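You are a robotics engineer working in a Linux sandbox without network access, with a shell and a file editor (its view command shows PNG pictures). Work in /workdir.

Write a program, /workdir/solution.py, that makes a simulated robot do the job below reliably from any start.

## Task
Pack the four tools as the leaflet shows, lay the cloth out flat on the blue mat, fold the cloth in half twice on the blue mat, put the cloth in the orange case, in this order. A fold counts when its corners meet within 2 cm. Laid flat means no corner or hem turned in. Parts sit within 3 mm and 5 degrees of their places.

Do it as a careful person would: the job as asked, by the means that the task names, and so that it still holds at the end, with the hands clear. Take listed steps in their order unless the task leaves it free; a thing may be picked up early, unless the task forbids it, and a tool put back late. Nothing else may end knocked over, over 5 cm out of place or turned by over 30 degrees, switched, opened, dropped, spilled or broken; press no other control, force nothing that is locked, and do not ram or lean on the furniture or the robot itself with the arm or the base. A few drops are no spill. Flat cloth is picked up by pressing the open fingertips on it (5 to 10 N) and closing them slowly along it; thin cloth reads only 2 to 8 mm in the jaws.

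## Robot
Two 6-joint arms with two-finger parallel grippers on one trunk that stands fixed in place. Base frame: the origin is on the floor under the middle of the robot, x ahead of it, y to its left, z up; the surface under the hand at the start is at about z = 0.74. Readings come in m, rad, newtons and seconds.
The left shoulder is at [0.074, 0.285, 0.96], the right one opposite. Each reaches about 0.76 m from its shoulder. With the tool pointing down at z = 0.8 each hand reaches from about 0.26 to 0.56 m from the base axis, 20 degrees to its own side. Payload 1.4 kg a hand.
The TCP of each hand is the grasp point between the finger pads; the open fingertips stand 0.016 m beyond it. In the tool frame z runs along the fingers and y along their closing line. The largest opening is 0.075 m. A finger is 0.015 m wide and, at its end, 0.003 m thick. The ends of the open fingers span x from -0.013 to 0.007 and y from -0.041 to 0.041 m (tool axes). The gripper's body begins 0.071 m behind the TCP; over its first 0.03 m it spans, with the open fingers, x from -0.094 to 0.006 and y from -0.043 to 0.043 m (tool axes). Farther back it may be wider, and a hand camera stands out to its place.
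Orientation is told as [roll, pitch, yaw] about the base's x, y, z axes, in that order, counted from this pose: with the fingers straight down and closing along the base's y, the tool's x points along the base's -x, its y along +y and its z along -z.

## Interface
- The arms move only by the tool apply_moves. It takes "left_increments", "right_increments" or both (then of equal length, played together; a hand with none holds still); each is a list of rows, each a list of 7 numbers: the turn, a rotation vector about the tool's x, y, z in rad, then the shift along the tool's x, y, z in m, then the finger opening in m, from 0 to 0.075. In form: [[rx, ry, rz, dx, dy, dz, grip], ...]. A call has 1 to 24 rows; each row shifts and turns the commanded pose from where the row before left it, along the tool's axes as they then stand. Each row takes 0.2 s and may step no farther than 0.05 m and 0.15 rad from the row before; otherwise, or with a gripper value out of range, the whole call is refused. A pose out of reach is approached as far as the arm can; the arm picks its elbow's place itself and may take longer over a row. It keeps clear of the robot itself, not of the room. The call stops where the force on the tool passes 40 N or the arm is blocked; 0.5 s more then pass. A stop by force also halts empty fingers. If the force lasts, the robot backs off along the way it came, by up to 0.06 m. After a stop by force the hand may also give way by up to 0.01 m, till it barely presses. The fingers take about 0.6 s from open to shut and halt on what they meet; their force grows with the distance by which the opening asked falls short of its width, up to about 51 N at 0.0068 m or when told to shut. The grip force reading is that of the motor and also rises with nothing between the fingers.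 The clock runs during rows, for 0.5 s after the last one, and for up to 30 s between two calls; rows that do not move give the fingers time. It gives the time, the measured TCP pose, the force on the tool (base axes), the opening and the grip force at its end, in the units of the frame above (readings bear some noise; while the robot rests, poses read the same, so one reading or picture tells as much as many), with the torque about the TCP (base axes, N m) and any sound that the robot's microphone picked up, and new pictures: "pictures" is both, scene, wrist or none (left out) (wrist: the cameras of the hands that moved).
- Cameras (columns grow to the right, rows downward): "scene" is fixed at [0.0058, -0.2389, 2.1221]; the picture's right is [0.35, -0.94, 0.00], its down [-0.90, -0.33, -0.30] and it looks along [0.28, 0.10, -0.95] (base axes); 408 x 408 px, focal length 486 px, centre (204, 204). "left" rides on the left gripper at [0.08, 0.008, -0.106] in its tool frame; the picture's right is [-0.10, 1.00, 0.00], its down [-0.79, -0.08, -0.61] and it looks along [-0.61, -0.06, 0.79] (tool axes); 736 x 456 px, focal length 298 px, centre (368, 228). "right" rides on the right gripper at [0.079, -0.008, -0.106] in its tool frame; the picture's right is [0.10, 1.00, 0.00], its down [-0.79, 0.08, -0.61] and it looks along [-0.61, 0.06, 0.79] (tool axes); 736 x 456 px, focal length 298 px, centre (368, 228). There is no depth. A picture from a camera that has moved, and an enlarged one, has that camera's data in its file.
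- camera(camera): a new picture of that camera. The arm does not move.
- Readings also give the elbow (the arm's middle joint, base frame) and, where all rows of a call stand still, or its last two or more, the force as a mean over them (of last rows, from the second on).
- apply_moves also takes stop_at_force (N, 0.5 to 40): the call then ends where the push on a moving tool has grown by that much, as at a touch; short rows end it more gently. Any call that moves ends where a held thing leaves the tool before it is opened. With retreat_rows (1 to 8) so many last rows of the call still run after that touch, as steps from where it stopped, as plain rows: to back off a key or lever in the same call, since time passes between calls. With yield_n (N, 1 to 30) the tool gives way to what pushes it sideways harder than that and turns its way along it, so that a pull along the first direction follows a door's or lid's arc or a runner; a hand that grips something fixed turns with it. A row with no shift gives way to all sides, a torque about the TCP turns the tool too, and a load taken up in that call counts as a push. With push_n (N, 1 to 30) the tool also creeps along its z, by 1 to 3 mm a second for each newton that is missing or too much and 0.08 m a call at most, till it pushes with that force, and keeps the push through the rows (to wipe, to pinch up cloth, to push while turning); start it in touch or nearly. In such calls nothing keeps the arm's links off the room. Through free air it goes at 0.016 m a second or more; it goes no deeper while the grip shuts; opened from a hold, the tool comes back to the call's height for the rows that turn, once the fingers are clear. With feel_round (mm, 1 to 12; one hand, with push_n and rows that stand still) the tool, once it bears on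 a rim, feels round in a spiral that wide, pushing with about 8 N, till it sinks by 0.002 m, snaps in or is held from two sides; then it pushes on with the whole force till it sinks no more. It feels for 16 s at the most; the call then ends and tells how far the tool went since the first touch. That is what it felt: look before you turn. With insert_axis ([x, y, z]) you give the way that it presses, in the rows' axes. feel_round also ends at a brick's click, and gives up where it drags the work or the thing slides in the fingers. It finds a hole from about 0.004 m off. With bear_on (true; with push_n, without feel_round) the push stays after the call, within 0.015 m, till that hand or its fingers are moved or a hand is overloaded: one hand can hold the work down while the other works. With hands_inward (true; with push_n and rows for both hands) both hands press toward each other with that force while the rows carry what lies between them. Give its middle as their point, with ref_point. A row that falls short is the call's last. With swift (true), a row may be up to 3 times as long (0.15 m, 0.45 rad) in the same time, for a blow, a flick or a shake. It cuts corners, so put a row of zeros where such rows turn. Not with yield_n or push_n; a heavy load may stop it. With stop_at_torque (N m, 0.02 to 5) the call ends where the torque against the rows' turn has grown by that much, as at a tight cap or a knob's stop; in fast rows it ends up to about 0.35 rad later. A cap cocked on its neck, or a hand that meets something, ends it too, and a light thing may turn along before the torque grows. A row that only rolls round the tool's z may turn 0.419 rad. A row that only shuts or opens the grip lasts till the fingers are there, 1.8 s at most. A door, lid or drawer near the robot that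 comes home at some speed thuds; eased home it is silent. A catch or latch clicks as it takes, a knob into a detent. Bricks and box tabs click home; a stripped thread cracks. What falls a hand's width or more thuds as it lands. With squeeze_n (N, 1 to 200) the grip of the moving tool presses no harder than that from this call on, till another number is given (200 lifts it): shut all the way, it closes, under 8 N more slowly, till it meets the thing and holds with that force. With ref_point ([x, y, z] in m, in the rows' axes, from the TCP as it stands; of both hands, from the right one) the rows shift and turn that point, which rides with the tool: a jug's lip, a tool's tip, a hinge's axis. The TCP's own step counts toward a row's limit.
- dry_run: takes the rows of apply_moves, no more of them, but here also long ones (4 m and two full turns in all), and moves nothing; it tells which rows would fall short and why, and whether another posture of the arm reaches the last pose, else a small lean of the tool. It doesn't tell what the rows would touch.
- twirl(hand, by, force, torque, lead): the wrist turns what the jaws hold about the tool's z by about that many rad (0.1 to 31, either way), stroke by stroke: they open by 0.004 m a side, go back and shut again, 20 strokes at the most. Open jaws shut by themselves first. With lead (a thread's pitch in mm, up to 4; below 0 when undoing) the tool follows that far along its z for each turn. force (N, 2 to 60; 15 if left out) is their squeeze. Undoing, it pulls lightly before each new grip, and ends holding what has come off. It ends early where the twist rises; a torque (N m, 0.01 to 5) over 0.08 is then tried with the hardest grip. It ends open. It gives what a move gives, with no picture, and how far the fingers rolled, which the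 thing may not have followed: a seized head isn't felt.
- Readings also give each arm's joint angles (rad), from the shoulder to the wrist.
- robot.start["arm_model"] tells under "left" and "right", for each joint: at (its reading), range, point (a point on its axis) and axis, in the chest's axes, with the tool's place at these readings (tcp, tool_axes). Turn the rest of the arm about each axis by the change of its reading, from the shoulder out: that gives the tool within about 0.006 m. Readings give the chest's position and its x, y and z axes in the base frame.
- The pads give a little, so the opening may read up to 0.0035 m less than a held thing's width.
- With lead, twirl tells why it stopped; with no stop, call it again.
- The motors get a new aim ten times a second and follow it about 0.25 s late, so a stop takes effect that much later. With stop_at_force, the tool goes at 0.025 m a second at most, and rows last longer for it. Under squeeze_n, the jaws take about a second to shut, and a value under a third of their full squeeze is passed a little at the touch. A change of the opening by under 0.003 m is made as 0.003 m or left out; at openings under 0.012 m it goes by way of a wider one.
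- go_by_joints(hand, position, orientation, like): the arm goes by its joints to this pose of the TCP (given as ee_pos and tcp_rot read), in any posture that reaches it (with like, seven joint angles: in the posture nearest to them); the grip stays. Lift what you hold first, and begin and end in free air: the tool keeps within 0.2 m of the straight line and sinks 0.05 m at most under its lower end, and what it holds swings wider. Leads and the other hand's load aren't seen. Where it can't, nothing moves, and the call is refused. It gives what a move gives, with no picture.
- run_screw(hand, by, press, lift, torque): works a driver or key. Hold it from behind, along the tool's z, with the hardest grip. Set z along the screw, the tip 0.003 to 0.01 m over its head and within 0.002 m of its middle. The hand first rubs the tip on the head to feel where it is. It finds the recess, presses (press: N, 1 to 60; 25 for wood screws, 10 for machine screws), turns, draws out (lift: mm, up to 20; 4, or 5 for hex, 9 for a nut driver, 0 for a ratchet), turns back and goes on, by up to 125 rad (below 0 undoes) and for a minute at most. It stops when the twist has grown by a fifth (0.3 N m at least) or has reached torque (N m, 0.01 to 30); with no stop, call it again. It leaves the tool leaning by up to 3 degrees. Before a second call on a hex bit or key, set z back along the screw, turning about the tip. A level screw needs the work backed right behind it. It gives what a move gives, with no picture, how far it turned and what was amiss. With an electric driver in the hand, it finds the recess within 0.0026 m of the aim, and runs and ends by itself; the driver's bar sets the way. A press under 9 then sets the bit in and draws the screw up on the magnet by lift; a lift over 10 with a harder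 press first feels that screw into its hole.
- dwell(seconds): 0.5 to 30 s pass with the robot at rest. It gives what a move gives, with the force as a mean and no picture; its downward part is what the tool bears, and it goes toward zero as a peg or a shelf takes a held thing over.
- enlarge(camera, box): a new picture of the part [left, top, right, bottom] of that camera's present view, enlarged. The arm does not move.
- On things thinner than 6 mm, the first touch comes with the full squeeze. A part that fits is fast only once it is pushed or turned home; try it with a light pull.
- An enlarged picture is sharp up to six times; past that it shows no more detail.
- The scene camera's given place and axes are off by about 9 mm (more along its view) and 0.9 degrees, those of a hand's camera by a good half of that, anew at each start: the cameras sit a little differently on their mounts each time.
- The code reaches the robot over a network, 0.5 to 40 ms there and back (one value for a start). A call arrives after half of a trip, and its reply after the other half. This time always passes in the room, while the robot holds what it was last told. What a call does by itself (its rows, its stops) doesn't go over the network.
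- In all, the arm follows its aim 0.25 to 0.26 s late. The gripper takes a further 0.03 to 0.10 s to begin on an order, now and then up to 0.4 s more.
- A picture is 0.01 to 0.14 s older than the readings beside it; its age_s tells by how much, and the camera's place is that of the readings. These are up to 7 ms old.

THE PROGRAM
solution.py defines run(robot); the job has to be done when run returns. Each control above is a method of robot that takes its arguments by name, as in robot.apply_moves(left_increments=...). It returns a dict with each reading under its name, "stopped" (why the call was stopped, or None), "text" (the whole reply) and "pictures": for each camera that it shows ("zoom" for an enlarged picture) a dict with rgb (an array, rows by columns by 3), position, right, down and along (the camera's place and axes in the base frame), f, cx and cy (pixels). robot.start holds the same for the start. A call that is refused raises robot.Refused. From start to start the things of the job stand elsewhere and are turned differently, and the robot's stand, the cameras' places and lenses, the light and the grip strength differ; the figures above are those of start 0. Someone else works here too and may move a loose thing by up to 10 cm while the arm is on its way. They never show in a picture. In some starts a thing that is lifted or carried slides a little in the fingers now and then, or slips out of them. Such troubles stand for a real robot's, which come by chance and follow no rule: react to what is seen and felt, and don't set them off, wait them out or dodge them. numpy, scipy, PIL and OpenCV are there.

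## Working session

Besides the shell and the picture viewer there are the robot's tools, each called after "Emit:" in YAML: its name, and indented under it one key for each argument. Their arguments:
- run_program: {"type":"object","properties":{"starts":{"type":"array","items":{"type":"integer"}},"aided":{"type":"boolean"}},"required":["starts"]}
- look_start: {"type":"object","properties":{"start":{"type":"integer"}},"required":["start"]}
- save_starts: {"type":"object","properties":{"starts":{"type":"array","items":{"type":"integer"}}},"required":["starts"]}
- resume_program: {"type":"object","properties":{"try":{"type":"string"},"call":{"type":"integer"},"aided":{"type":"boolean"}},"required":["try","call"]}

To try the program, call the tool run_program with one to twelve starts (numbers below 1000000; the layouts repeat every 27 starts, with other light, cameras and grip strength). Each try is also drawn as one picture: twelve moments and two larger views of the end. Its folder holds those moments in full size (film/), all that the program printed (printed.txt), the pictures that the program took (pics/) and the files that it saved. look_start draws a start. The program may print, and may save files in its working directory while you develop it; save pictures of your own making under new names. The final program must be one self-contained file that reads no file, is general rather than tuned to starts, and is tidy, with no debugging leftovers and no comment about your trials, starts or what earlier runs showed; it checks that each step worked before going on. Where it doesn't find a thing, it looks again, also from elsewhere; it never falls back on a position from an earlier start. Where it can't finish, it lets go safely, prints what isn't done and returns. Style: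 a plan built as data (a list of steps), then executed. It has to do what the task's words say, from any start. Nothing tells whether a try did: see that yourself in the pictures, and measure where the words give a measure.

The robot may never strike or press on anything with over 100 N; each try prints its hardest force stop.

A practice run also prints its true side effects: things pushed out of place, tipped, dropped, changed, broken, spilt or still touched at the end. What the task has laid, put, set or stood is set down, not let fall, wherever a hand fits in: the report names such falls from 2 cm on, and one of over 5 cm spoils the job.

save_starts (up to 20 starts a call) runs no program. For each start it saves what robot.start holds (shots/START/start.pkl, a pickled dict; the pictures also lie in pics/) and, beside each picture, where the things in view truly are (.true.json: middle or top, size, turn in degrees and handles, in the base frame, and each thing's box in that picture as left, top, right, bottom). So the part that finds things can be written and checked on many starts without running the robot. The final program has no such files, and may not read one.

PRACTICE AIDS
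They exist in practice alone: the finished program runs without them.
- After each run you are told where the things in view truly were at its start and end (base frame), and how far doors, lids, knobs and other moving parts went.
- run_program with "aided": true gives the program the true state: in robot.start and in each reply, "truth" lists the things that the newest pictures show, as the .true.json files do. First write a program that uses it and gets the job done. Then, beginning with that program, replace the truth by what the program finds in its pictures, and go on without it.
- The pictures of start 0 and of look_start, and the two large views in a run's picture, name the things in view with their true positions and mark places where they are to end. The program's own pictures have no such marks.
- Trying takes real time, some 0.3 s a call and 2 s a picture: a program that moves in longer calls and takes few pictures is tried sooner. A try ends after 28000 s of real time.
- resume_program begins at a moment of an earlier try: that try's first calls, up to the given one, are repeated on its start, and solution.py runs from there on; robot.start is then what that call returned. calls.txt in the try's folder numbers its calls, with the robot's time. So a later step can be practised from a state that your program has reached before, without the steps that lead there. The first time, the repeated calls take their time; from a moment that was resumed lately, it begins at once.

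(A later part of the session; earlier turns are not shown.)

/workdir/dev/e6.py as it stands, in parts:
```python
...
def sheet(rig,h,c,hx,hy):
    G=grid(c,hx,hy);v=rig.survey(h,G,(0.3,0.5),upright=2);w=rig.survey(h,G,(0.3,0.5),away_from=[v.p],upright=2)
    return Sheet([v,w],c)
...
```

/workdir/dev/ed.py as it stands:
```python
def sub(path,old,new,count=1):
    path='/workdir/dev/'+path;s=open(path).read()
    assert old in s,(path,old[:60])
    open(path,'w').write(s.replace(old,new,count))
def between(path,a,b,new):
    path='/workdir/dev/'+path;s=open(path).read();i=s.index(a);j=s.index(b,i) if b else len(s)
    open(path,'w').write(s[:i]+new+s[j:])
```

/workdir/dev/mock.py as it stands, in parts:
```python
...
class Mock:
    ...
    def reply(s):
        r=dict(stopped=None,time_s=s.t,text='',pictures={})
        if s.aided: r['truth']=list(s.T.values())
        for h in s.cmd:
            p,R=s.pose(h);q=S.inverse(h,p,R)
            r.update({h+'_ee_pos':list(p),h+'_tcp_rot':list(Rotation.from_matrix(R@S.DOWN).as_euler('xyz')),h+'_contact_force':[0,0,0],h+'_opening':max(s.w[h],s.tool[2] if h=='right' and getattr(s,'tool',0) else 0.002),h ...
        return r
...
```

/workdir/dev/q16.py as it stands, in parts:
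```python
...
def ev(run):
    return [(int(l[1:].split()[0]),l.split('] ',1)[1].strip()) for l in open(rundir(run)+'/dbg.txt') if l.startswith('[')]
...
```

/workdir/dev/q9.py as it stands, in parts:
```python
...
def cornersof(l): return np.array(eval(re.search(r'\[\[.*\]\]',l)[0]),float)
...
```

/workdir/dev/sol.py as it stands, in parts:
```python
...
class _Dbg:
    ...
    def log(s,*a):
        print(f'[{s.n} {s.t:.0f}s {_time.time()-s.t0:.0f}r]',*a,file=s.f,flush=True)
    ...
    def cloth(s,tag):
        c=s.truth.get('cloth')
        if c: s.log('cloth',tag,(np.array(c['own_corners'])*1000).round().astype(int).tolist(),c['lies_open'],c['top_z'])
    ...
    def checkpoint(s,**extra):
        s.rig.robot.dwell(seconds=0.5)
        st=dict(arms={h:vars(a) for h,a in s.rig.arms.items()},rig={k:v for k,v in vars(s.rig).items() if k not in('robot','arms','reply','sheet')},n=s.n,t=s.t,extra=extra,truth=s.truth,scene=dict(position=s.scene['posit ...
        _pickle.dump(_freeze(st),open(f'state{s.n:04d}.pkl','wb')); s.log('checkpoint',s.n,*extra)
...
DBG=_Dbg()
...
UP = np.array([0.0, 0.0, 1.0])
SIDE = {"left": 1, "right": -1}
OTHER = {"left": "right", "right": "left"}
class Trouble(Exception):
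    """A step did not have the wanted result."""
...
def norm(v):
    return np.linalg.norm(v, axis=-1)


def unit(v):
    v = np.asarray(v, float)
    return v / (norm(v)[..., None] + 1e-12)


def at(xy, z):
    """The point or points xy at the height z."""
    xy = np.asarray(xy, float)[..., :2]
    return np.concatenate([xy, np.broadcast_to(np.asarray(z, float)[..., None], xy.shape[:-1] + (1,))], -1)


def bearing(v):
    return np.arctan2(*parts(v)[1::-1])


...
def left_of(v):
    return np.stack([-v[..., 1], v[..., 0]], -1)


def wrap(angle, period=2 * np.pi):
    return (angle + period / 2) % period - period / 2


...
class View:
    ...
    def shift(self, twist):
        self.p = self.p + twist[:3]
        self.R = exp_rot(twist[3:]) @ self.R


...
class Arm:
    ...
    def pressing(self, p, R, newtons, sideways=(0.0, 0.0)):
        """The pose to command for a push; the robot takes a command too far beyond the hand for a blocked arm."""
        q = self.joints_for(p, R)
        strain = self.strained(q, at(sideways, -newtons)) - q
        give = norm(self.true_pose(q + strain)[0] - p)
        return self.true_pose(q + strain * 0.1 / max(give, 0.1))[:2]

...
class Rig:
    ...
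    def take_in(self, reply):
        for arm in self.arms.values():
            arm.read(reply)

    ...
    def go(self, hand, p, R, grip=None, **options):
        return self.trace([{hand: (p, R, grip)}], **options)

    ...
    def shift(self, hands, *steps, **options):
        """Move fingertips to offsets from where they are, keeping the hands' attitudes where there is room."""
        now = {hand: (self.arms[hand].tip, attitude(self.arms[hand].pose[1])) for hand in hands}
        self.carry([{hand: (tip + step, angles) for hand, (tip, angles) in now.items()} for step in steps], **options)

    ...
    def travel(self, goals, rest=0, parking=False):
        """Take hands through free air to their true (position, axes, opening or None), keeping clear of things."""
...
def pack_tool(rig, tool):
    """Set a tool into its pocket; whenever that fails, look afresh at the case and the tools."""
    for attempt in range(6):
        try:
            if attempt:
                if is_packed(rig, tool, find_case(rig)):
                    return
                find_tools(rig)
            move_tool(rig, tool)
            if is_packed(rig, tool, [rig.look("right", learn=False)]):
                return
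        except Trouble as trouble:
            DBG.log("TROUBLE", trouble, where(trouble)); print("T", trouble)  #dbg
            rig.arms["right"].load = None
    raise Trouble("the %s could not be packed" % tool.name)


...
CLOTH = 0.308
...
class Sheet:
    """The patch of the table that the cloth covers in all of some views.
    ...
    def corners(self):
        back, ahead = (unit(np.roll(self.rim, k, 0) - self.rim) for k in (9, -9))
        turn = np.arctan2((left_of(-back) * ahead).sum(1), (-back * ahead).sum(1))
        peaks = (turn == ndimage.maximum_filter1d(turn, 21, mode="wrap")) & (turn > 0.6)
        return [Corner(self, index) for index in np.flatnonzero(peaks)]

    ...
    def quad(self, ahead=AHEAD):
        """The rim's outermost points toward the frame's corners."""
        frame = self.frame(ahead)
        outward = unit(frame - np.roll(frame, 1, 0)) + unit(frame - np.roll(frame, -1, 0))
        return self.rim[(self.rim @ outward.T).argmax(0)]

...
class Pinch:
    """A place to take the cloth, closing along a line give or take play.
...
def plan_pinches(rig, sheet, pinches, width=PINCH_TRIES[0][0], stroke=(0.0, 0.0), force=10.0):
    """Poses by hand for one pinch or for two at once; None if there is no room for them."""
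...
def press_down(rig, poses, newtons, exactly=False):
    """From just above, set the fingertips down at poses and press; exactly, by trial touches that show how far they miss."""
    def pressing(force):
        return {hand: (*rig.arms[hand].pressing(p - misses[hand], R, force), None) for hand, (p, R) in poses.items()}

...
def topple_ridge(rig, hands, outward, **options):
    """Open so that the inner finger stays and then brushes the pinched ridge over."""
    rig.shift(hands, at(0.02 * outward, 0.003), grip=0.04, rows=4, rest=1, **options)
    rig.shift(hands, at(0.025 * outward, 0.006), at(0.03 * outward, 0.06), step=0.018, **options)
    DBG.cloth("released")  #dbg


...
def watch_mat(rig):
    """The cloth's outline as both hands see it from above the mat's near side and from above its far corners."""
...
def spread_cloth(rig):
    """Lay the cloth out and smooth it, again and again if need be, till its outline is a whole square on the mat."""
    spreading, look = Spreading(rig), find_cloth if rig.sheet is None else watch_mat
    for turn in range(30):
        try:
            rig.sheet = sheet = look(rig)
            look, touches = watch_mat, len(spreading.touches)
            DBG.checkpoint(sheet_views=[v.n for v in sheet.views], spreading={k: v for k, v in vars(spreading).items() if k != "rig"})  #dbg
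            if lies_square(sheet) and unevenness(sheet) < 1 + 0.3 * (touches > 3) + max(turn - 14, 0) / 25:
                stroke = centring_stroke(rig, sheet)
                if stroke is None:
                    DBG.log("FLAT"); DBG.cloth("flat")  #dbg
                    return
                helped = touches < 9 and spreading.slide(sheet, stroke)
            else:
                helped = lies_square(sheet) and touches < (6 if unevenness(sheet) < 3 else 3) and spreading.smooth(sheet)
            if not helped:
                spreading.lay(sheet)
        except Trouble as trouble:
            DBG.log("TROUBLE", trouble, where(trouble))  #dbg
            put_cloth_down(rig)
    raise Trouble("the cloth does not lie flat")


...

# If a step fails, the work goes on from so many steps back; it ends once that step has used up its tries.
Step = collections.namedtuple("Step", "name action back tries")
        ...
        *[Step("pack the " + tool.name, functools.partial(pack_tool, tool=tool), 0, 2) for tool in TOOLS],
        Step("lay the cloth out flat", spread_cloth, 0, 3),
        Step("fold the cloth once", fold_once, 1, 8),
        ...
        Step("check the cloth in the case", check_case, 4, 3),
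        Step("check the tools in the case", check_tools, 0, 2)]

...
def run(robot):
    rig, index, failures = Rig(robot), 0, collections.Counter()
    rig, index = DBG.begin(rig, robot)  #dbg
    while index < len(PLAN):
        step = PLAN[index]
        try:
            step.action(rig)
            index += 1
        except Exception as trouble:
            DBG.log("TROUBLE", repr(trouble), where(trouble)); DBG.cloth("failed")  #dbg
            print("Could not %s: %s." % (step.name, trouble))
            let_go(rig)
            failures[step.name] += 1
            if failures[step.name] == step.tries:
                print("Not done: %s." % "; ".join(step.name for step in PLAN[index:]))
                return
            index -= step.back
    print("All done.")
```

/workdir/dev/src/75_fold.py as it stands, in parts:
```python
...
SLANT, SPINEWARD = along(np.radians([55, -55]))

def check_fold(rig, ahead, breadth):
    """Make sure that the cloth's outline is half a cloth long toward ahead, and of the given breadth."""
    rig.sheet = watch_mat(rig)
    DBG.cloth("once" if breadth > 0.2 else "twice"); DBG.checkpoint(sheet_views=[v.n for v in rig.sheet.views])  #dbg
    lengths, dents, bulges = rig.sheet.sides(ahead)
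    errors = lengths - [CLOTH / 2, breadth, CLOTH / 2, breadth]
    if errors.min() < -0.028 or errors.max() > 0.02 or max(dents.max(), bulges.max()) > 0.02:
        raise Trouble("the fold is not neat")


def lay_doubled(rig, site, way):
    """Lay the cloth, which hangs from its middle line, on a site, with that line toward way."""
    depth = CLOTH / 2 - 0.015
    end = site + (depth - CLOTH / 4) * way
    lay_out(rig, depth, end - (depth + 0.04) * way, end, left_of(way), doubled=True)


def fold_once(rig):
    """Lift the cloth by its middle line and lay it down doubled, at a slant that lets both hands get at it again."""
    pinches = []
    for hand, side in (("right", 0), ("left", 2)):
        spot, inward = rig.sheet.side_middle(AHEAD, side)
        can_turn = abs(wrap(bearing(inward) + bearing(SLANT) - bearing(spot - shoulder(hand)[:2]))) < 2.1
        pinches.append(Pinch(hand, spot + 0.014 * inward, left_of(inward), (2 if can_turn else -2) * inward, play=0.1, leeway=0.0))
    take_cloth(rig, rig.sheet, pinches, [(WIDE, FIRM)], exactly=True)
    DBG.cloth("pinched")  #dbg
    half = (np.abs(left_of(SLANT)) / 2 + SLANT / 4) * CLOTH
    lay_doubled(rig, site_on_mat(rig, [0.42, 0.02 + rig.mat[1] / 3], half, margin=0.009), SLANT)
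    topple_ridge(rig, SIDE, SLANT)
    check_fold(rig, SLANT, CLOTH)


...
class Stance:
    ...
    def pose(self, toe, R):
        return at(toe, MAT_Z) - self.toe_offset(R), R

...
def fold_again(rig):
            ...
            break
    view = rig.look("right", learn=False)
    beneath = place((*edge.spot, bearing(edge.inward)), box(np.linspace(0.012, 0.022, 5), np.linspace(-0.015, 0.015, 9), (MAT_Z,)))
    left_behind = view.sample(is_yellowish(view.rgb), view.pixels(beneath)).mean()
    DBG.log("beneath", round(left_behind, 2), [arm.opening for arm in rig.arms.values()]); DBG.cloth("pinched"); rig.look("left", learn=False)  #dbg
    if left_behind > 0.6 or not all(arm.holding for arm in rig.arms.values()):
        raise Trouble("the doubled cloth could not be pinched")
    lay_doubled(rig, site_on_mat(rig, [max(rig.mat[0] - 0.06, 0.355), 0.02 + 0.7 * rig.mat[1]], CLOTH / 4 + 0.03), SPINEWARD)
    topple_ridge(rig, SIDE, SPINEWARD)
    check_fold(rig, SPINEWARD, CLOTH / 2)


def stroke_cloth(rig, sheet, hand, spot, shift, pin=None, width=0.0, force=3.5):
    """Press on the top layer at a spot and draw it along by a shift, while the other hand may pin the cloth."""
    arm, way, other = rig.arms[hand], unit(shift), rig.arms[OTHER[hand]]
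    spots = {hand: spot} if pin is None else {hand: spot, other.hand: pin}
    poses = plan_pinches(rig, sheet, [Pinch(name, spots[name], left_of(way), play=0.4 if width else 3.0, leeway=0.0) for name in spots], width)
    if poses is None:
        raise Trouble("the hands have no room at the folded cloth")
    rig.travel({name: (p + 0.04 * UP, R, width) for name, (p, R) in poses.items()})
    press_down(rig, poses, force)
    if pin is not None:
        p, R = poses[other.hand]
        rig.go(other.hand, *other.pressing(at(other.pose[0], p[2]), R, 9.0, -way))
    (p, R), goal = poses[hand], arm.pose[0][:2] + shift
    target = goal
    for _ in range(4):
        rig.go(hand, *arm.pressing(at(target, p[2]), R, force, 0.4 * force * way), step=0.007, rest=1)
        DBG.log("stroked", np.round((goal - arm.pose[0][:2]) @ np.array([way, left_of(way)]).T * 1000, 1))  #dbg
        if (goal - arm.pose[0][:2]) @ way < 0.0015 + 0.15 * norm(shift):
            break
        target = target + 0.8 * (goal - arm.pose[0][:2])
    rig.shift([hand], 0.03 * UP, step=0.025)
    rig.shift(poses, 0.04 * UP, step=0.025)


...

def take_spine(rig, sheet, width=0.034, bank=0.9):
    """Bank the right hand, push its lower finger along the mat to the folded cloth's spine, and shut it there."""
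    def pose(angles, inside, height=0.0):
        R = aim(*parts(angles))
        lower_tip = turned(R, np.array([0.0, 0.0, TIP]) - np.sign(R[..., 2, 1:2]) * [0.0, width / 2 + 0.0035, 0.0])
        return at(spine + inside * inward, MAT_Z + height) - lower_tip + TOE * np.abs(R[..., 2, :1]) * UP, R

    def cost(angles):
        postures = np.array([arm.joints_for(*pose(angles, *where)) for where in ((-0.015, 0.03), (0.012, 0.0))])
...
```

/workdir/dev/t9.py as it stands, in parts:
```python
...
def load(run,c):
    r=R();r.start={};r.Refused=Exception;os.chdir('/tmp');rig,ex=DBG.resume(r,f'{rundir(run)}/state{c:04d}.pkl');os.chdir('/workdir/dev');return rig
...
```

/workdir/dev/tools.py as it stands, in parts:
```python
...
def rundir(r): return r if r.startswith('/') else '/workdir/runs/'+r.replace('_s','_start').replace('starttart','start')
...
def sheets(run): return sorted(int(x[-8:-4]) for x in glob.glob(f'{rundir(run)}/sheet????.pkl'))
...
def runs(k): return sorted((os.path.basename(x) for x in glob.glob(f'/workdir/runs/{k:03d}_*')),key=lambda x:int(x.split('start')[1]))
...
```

```bash
cd /workdir/dev; sed -n 1,92p src/40_rig.py; cat build.py
```

```text
# ------------------------------------------------------------------ motion

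FINGERTIP_WINDOW = [245, 120, 491, 272]


class Rig:
    """Moves and looks in true coordinates."""

    def __init__(self, robot):
        self.robot = robot
        self.arms = {hand: Arm(hand, robot.start) for hand in SIDE}
        self.mat = None
        self.poses, self.blocks, self.packed, self.sheet = {}, {}, set(), None
        self.jammed = self.bumped = False
        DBG.start(self)  #dbg

    def call(self, control, **arguments):
        try:
            return getattr(self.robot, control)(**arguments)
        except self.robot.Refused as refusal:
            raise Trouble("the robot refused a call (%s)" % refusal)

    def take_in(self, reply):
        for arm in self.arms.values():
            arm.read(reply)

    def play(self, tracks, **options):
        """One call of rows that lead through tracks; tell whether all of them ran."""
        ways = {hand: [(*self.arms[hand].command, self.arms[hand].grip)] + track for hand, track in tracks.items()}
        rows = {hand + "_increments": [np.r_[log_rot(R0.T @ R), R0.T @ (p - p0), np.clip(grip, 0, OPEN)].round(7).tolist()
                                       for (p0, R0, _), (p, R, grip) in zip(way, way[1:])] for hand, way in ways.items()}
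        reply = self.call("apply_moves", pictures="none", **rows, **options)
        self.take_in(reply)
        shortfalls = {key.split()[0]: str(note) for key, note in reply.items() if "out of reach" in key}
        notes = " ".join([reply["stopped"] or "", *shortfalls.values()])
        last = min(map(int, re.findall(r"row (\d+)", notes)), default=24)
        for hand, way in ways.items():
            arm = self.arms[hand]
            (p0, R0, _), (p, R, arm.grip) = way[:max(last, 1) + 1][-2:]
            short = re.search(r"short by ([\d.]+) m", shortfalls.get(hand, ""))
            share = min(float(short[1]) / (norm(p - p0) + 1e-9), 1) if short else 0
            arm.command = arm.reading if reply["stopped"] else (p + share * (p0 - p), R @ exp_rot(share * log_rot(R.T @ R0)))
            arm.adrift |= bool(notes.strip())
        self.jammed, self.bumped = "other arm" in notes, "outside" in notes or "force" in notes
        return not notes.strip()

    def follow(self, tracks, rest=0, **options):
        """Follow lists of (reading position, reading axes, opening), one list a hand; tell whether all of it ran."""
        tracks = {hand: track + track[-1:] * rest for hand, track in tracks.items()}
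        return all(self.play({hand: track[first:first + 24] for hand, track in tracks.items()}, **options)
                   for first in range(0, len(next(iter(tracks.values()))), 24))

    def recover(self):
        """After a call that was cut short, in free air: part jammed arms, and tell the robot where its aim is taken to be."""
        if self.jammed:
            self.follow({hand: [(arm.command[0] + [0.0, 0.02 * SIDE[hand], 0.008], arm.command[1], arm.grip)]
                         for hand, arm in self.arms.items()})
        for hand, arm in self.arms.items():
            if arm.adrift:
                p, R = arm.command
                with contextlib.suppress(Trouble):
                    self.take_in(self.call("go_by_joints", hand=hand, position=p.tolist(), like=arm.angles,
                                           orientation=Rotation.from_matrix(R @ DOWN).as_euler("xyz").tolist()))
                    arm.adrift = False

    def trace(self, stops, step=0.035, rows=1, **options):
        """Take hands straight from stop to stop; each maps a hand to its true (position, axes, opening or None)."""
        tracks = {hand: [] for hand in stops[0]}
        last = {hand: (*self.arms[hand].command, self.arms[hand].grip) for hand in tracks}
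        for stop in stops:
            ways, count = {}, rows
            for hand, (p, R, grip) in stop.items():
                before, q = last[hand], self.arms[hand].joints_for(np.asarray(p, float), R)
                if joint_room(q) < -0.02:
                    raise Trouble("a pose is out of the %s arm's reach" % hand)
                last[hand] = (*forward(hand, q)[:2], before[2] if grip is None else grip)
                shift, turn = last[hand][0] - before[0], log_rot(before[1].T @ last[hand][1])
                ways[hand] = before, shift, turn, last[hand][2] - before[2]
                count = max(count, int(np.ceil(max(norm(shift) / step, norm(turn) / 0.14))))
            for hand, ((p, R, grip), shift, turn, widening) in ways.items():
                tracks[hand] += [(p + u * shift, R @ exp_rot(u * turn), grip + u * widening)
                                 for u in np.linspace(0, 1, count + 1)[1:]]
        return self.follow(tracks, **options)

    def go(self, hand, p, R, grip=None, **options):
        return self.trace([{hand: (p, R, grip)}], **options)

    def set_grip(self, hand, grip, rows=1, **options):
        arm = self.arms[hand]
        return self.follow({hand: [(*arm.command, width) for width in np.linspace(arm.grip, grip, rows + 1)[1:]]},
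                           **options)

import sys,glob,re
args=[a for a in sys.argv[1:] if not a.startswith('-')]
final='--final' in sys.argv
parts=[p for p in sorted(glob.glob('/workdir/dev/src/*.py')) if '05_dbg' not in p]
src=''.join(open(p).read() for p in parts)
if final: src=''.join(l for l in src.splitlines(True) if not l.rstrip().endswith('#dbg')).rstrip()+'\n'
else:
    src=src.replace('\nTABLE_Z =','\n'+open('/workdir/dev/src/05_dbg.py').read()+'\nTABLE_Z =',1)
    open('/workdir/dev/sol.py','w').write(src)
    for a in args: src+='\n'+open('/workdir/dev/'+a).read()
if not final and '--lib' not in sys.argv: src+='\nrun=_guard(run)\n'
compile(src,'solution.py','exec')
if '--lib' not in sys.argv: open('/workdir/solution.py','w').write(src)
```

```bash
cd /workdir/dev; python - <<'E'
from ed import *
p='src/75_fold.py'
between(p,"def check_fold","def lay_doubled",'''# A folded cloth: the side of its last fold, its breadth, and how much too broad and how blunt its outline may be.
Fold = collections.namedtuple("Fold", "ahead breadth excess bluntness")
ONCE, TWICE = Fold(SLANT, CLOTH, 0.0135, 0.0115), Fold(SPINEWARD, CLOTH / 2, 0.0085, (0.0095, 0.012, 0.02, 0.0095))


def untidiness(sheet, fold):
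    """How far the outline is from that of a folded cloth whose corners meet; up to one, the fold is neat."""
    square = sheet.square(fold.ahead)
    sides = unit(np.roll(square, -1, 0) - square)
    run, across = np.array([sides[0], left_of(sides[0])]) @ (sheet.rim - square[0]).T
    flaws = ((np.ptp(across[run < 0.085]) - fold.breadth) / fold.excess, abs(np.ptp(run) - 0.158) / 0.014,
             np.abs(wrap(bearing(sides[2:]) - bearing(sides[0]), np.pi / 2)).sum() / 0.12,
             (norm(sheet.rim - square[:, None]).min(1) / fold.bluntness).max(),
             abs(2 * sheet.area * CLOTH / fold.breadth - 0.985) / 0.055)
    DBG.log("untidy", np.round(flaws, 2), round(sheet.area, 3))  #dbg
    return max(flaws)


def watch_fold(rig, fold):
    rig.sheet = watch_mat(rig)
    DBG.cloth("once" if fold is ONCE else "twice"); DBG.checkpoint(sheet_views=[v.n for v in rig.sheet.views])  #dbg
    return untidiness(rig.sheet, fold)


def check_fold(rig, fold):
    """Make sure that a fold is neat; a doubtful one may pass only when there is no time to fold afresh."""
    flaw = watch_fold(rig, fold)
    if flaw > (1 if rig.time < ALLOWANCE - TIME_TO_REFOLD else 2):
        raise Trouble("the fold is not neat")
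    if flaw > 1:
        print("The corners of a fold may lie over 2 cm apart, and there is no time to fold afresh.")


''')
sub(p,"check_fold(rig, SLANT, CLOTH)","check_fold(rig, ONCE)")
sub(p,'''    topple_ridge(rig, SIDE, SPINEWARD)
    check_fold(rig, SPINEWARD, CLOTH / 2)
''','''    topple_ridge(rig, SIDE, SPINEWARD)
''')
between(p,"def stroke_cloth","def take_spine",'''def stroke_cloth(rig, hand, spot, shift, pin, force=3.5):
    """Press on the top layer at a spot and draw it along by a shift, while the other hand pins the cloth."""
    arm, way, other = rig.arms[hand], unit(shift), rig.arms[OTHER[hand]]
    poses = plan_pinches(rig, rig.sheet, [Pinch(name, where, way, play=3.0, leeway=0.0)
                                          for name, where in ((hand, spot), (other.hand, pin))], 0.0)
    if poses is None:
        raise Trouble("the hands have no room at the folded cloth")
    rig.travel({name: (p + 0.04 * UP, R, 0.0) for name, (p, R) in poses.items()})
    press_down(rig, poses, force)
    p, R = poses[other.hand]
    rig.go(other.hand, *other.pressing(at(other.pose[0], p[2]), R, 9.0, -way))
    p, R = poses[hand]
    target = goal = arm.pose[0][:2] + shift
    for _ in range(3):
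        rig.go(hand, *arm.pressing(at(target, p[2]), R, force, 0.6 * force * way), step=0.008, rest=1)
        short = goal - arm.pose[0][:2]
        DBG.log("stroked", np.round(short @ np.array([way, left_of(way)]).T * 1000, 1))  #dbg
        if short @ way < 0.005:
            break
        target = target + 0.8 * short
    rig.shift([hand], 0.03 * UP, step=0.025)
    rig.shift(poses, 0.04 * UP, step=0.025)


def neaten_packet(rig):
    """Turn the upper half about the spine's end if it juts out, and stroke the top layer taut toward the corners."""
    flaw, across = watch_fold(rig, TWICE), left_of(SPINEWARD)
    if flaw > 1 and 0.251 < rig.sheet.area < 0.28:
        _, hinge, _, end = rig.sheet.quad(SPINEWARD)
        stroke_cloth(rig, "left", end + 0.014 * (SPINEWARD - across), 0.017 * across + 0.013 * SPINEWARD,
                     hinge + 0.014 * (across - SPINEWARD))
        DBG.cloth("squared")  #dbg
        flaw = watch_fold(rig, TWICE)
    if flaw > 2:
        raise Trouble("the fold is not neat")
    corner, far = rig.sheet.square(SPINEWARD)[[0, 3]] + 0.022 * SPINEWARD
    way = unit(corner - far)
    stroke_cloth(rig, "right", corner - 0.04 * way, 0.027 * way, far + 0.022 * way)
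    DBG.cloth("smoothed")  #dbg
    check_fold(rig, TWICE)


''')
p='src/40_rig.py'
sub(p,"FINGERTIP_WINDOW = [245, 120, 491, 272]\n","FINGERTIP_WINDOW = [245, 120, 491, 272]\n# Seconds after which nothing is begun afresh, and about how many it takes to spread and fold the cloth.\nALLOWANCE, TIME_TO_REFOLD = 1500, 350\n")
sub(p,"        self.mat = None\n","        self.mat, self.time = None, 0.0\n")
sub(p,"    def take_in(self, reply):\n","    def take_in(self, reply):\n        self.time = reply[\"time_s\"]\n")
p='src/70_cloth.py'
sub(p,"    for turn in range(30):\n        try:\n            rig.sheet = sheet","    for turn in range(30):\n        if rig.time > ALLOWANCE:\n            break\n        try:\n            rig.sheet = sheet")
p='src/80_plan.py'
between(p,'''        Step("lay the cloth out flat"''','''        Step("check the tools''','''        Step("lay the cloth out flat", spread_cloth, 0, 4),
        Step("fold the cloth once", fold_once, 1, 12),
        Step("fold the cloth again", fold_again, 2, 10),
        Step("neaten the folded cloth", neaten_packet, 3, 10),
        Step("put the cloth in the case", stow_cloth, 4, 4),
        Step("check the cloth in the case", check_case, 5, 3),
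''')
sub(p,"if failures[step.name] == step.tries:","if failures[step.name] == step.tries or rig.time > ALLOWANCE:")
sub(p,"it ends once that step has used up its tries.","it ends once that step's tries or the time are used up.")
p='src/55_packing.py'
sub(p,"    for attempt in range(6):\n        try:","    for attempt in range(6):\n        if rig.time > ALLOWANCE:\n            break\n        try:")
E
python build.py --lib; cat > q58.py <<'E'
from q16 import *
from tools import *
import sol as S
S.DBG.log=lambda *a:None
for kind,fold in(('once',S.ONCE),('twice',S.TWICE)):
  rows=[]
  for k in sys.argv[1:]:
   for r in runs(int(k)):
    for n,l in ev(r):
        if not l.startswith('cloth '+kind): continue
        s=[x for x in sheets(r) if x<=n][-1];rim=pickle.load(open(f'{rundir(r)}/sheet{s:04d}.pkl','rb'))['rim'];C=cornersof(l)[:,:2]
        g=max(norm(a-b) for a in C for b in C) if kind=='twice' else min(max(norm(C[0]-C[j]),norm(C[2]-C[4-j])) for j in(1,3))
        sh=S.Sheet.__new__(S.Sheet);sh.rim=rim;sh.area=cv2.contourArea((rim*1000).astype(np.float32))/308**2+0.004*(1+(kind=='once')*0.5)
        rows.append((round(g),round(S.untidiness(sh,fold),2)))
  print(kind,' '.join('%d:%.2f'%x for x in sorted(rows)))
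E
python q58.py 56 58 71 73; sed -n '/def stow_cloth/,/def check_case/p' src/75_fold.py | head -5; python build.py && timeout 550 python mock.py 0 | tail -5; tail -3 /tmp/mock/dbg.txt
```

```text
once 3:0.81 4:0.63 4:0.76 4:0.80 6:0.61 6:0.68 6:0.80 7:0.59 7:0.76 7:0.88 8:0.65 8:0.76 8:0.85 9:0.65 9:0.68 11:0.77 11:1.11 13:0.67 13:1.04 13:1.32 17:0.64 18:1.28 21:2.09 22:1.06 23:1.46 27:0.59 42:0.61
twice 4:0.58 10:0.37 11:0.85 13:0.83 13:0.86 13:0.89 13:0.96 14:0.52 15:0.65 19:1.13 21:2.52 21:2.61 22:1.03 22:2.70 25:1.15 25:1.22 30:1.09 31:1.08 32:1.96 35:1.31 36:1.52 37:1.92 38:1.44 40:1.79 42:1.61 54:1.51 115:5.28
def stow_cloth(rig):
    """Draw the folded cloth by its spine over the rim into the case, so low that it trails flat."""
    rig.park("left")
    find_case(rig)
    middle, inward = rig.poses[CASE.name][0][:2], take_spine(rig, rig.sheet)
Could not put the cloth in the case: the cloth is not in view.
Could not lay the cloth out flat: the cloth does not lie flat.
Could not lay the cloth out flat: the cloth does not lie flat.
Not done: lay the cloth out flat; fold the cloth once; fold the cloth again; neaten the folded cloth; put the cloth in the case; check the cloth in the case; check the tools in the case.
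0 sim 1511 cpu 235
[1065 1504s 235r] travel ['left'] 0.0 0.064 0.085
[1070 1510s 235r] TROUBLE Trouble('the cloth does not lie flat') ['spread_cloth:2382']
[1070 1510s 235r] cloth failed [[263, -400, 744], [413, -400, 744], [413, -250, 744], [263, -250, 744]] 0.21 0.807
```

```bash
cd /workdir/dev; grep -n "cloth\|stage" mock.py | cut -c1-220 | head -12; grep -n "untidy\|TROUBLE\|cloth [a-z]* \[" /tmp/mock/dbg.txt | cut -c1-130 | sed -n 1,26p
```

```text
50:        s.cloth()
66:    def cloth(s):
69:        if 'cloth' not in s.T or os.environ.get('RECT'): return
70:        def put(c): s.T['cloth']=dict(s.T['cloth'],own_corners=S.at(np.array(c),0.744).tolist())
71:        C=np.array(s.T['cloth']['own_corners'])[:,:2];gone=[h for h in st if s.w[h]>0]
98:        if 'cloth' in s.T: im[v.shadow([np.array(s.T['cloth']['own_corners'])])]=(200,180,40)
103:        if 'cloth' in s.T and np.mean(s.T['cloth']['own_corners'],0)[1]<s.P['service case'][0][1]+0.1: im[v.shadow([np.array(s.T['cloth']['own_corners'])])]=(200,180,40)
113:    if os.environ.get('RECT'): x0,x1,y0,y1=map(float,os.environ['RECT'].split(','));m.T['cloth']=dict(m.T['cloth'],own_corners=[[x0,y0,.744],[x1,y0,.744],[x1,y1,.744],[x0,y1,.744]])
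114:    if m.T['cloth']['lies_open']<0.35 and not os.environ.get('RECT'): m.T['cloth']=dict(m.T['cloth'],own_corners=S.at(S.place([*m.T['cloth']['centre'][:2],-0.785],S.rectangle([0.076,0.076])),0.744).tolist())
115:    if 0.45<m.T['cloth']['lies_open']<0.56: m.T['cloth']=dict(m.T['cloth'],own_corners=S.at(S.place([*m.T['cloth']['centre'][:2],0.96],S.rectangle([0.077,0.154])),0.744).tolist())
86:[72 85s 22r] TROUBLE the module puller is not between the fingers ['move_tool:1656', 'take_tool:1578', 'close_in:1567']
188:[159 186s 45r] cloth drawn [[451, 260, 744], [421, -10, 744], [351, -50, 744], [311, 20, 744]] 0.21 0.807
202:[170 202s 47r] cloth hung [[451, 260, 744], [421, -10, 744], [351, -50, 744], [311, 20, 744]] 0.21 0.807
203:[171 206s 48r] cloth laid [[451, 260, 744], [421, -10, 744], [351, -50, 744], [311, 20, 744]] 0.21 0.807
204:[173 209s 49r] cloth released [[301, 192, 744], [281, -108, 744], [491, 42, 744], [491, 43, 744]] 0.21 0.807
220:[185 230s 51r] cloth hung [[301, 192, 744], [281, -108, 744], [491, 42, 744], [491, 43, 744]] 0.21 0.807
221:[186 235s 52r] cloth laid [[301, 192, 744], [281, -108, 744], [491, 42, 744], [491, 43, 744]] 0.21 0.807
223:[189 240s 53r] cloth released [[288, -129, 744], [578, -129, 744], [578, 179, 744], [288, 179, 744]] 0.21 0.807
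245:[202 258s 55r] cloth stroked [[279, -129, 744], [587, -129, 744], [587, 179, 744], [279, 179, 744]] 0.21 0.807
256:[209 264s 56r] cloth flat [[279, -129, 744], [587, -129, 744], [587, 179, 744], [279, 179, 744]] 0.21 0.807
264:[216 271s 57r] cloth pinched [[279, -129, 744], [587, -129, 744], [587, 179, 744], [279, 179, 744]] 0.21 0.807
265:[217 275s 58r] cloth hung [[279, -129, 744], [587, -129, 744], [587, 179, 744], [279, 179, 744]] 0.21 0.807
266:[218 278s 59r] cloth laid [[279, -129, 744], [587, -129, 744], [587, 179, 744], [279, 179, 744]] 0.21 0.807
267:[220 281s 60r] cloth released [[512, -116, 744], [601, 10, 744], [349, 187, 744], [260, 61, 744]] 0.21 0.807
277:[228 294s 61r] cloth once [[512, -116, 744], [601, 10, 744], [349, 187, 744], [260, 61, 744]] 0.21 0.807
279:[229 294s 61r] untidy [-0.12  0.32  0.06  0.24  0.12] 0.496
291:[238 305s 62r] cloth bared [[512, -116, 744], [601, 10, 744], [349, 187, 744], [260, 61, 744]] 0.21 0.807
303:[250 317s 63r] cloth pinched [[512, -116, 744], [601, 10, 744], [349, 187, 744], [260, 61, 744]] 0.21 0.807
304:[252 321s 64r] cloth hung [[512, -116, 744], [601, 10, 744], [349, 187, 744], [260, 61, 744]] 0.21 0.807
305:[253 324s 65r] cloth laid [[512, -116, 744], [601, 10, 744], [349, 187, 744], [260, 61, 744]] 0.21 0.807
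306:[255 327s 65r] cloth released [[258, 33, 744], [346, -93, 744], [472, -5, 744], [384, 121, 744]] 0.21 0.807
313:[261 333s 67r] cloth twice [[258, 33, 744], [346, -93, 744], [472, -5, 744], [384, 121, 744]] 0.21 0.807
315:[262 333s 67r] untidy [-0.08  0.34  0.21  0.16  0.1 ] 0.248
320:[268 345s 69r] cloth smoothed [[258, 33, 744], [346, -93, 744], [472, -5, 744], [384, 121, 744]] 0.21 0.807
327:[275 355s 71r] cloth twice [[258, 33, 744], [346, -93, 744], [472, -5, 744], [384, 121, 744]] 0.21 0.807
329:[276 355s 71r] untidy [-0.11  0.38  0.01  0.2   0.06] 0.247
```

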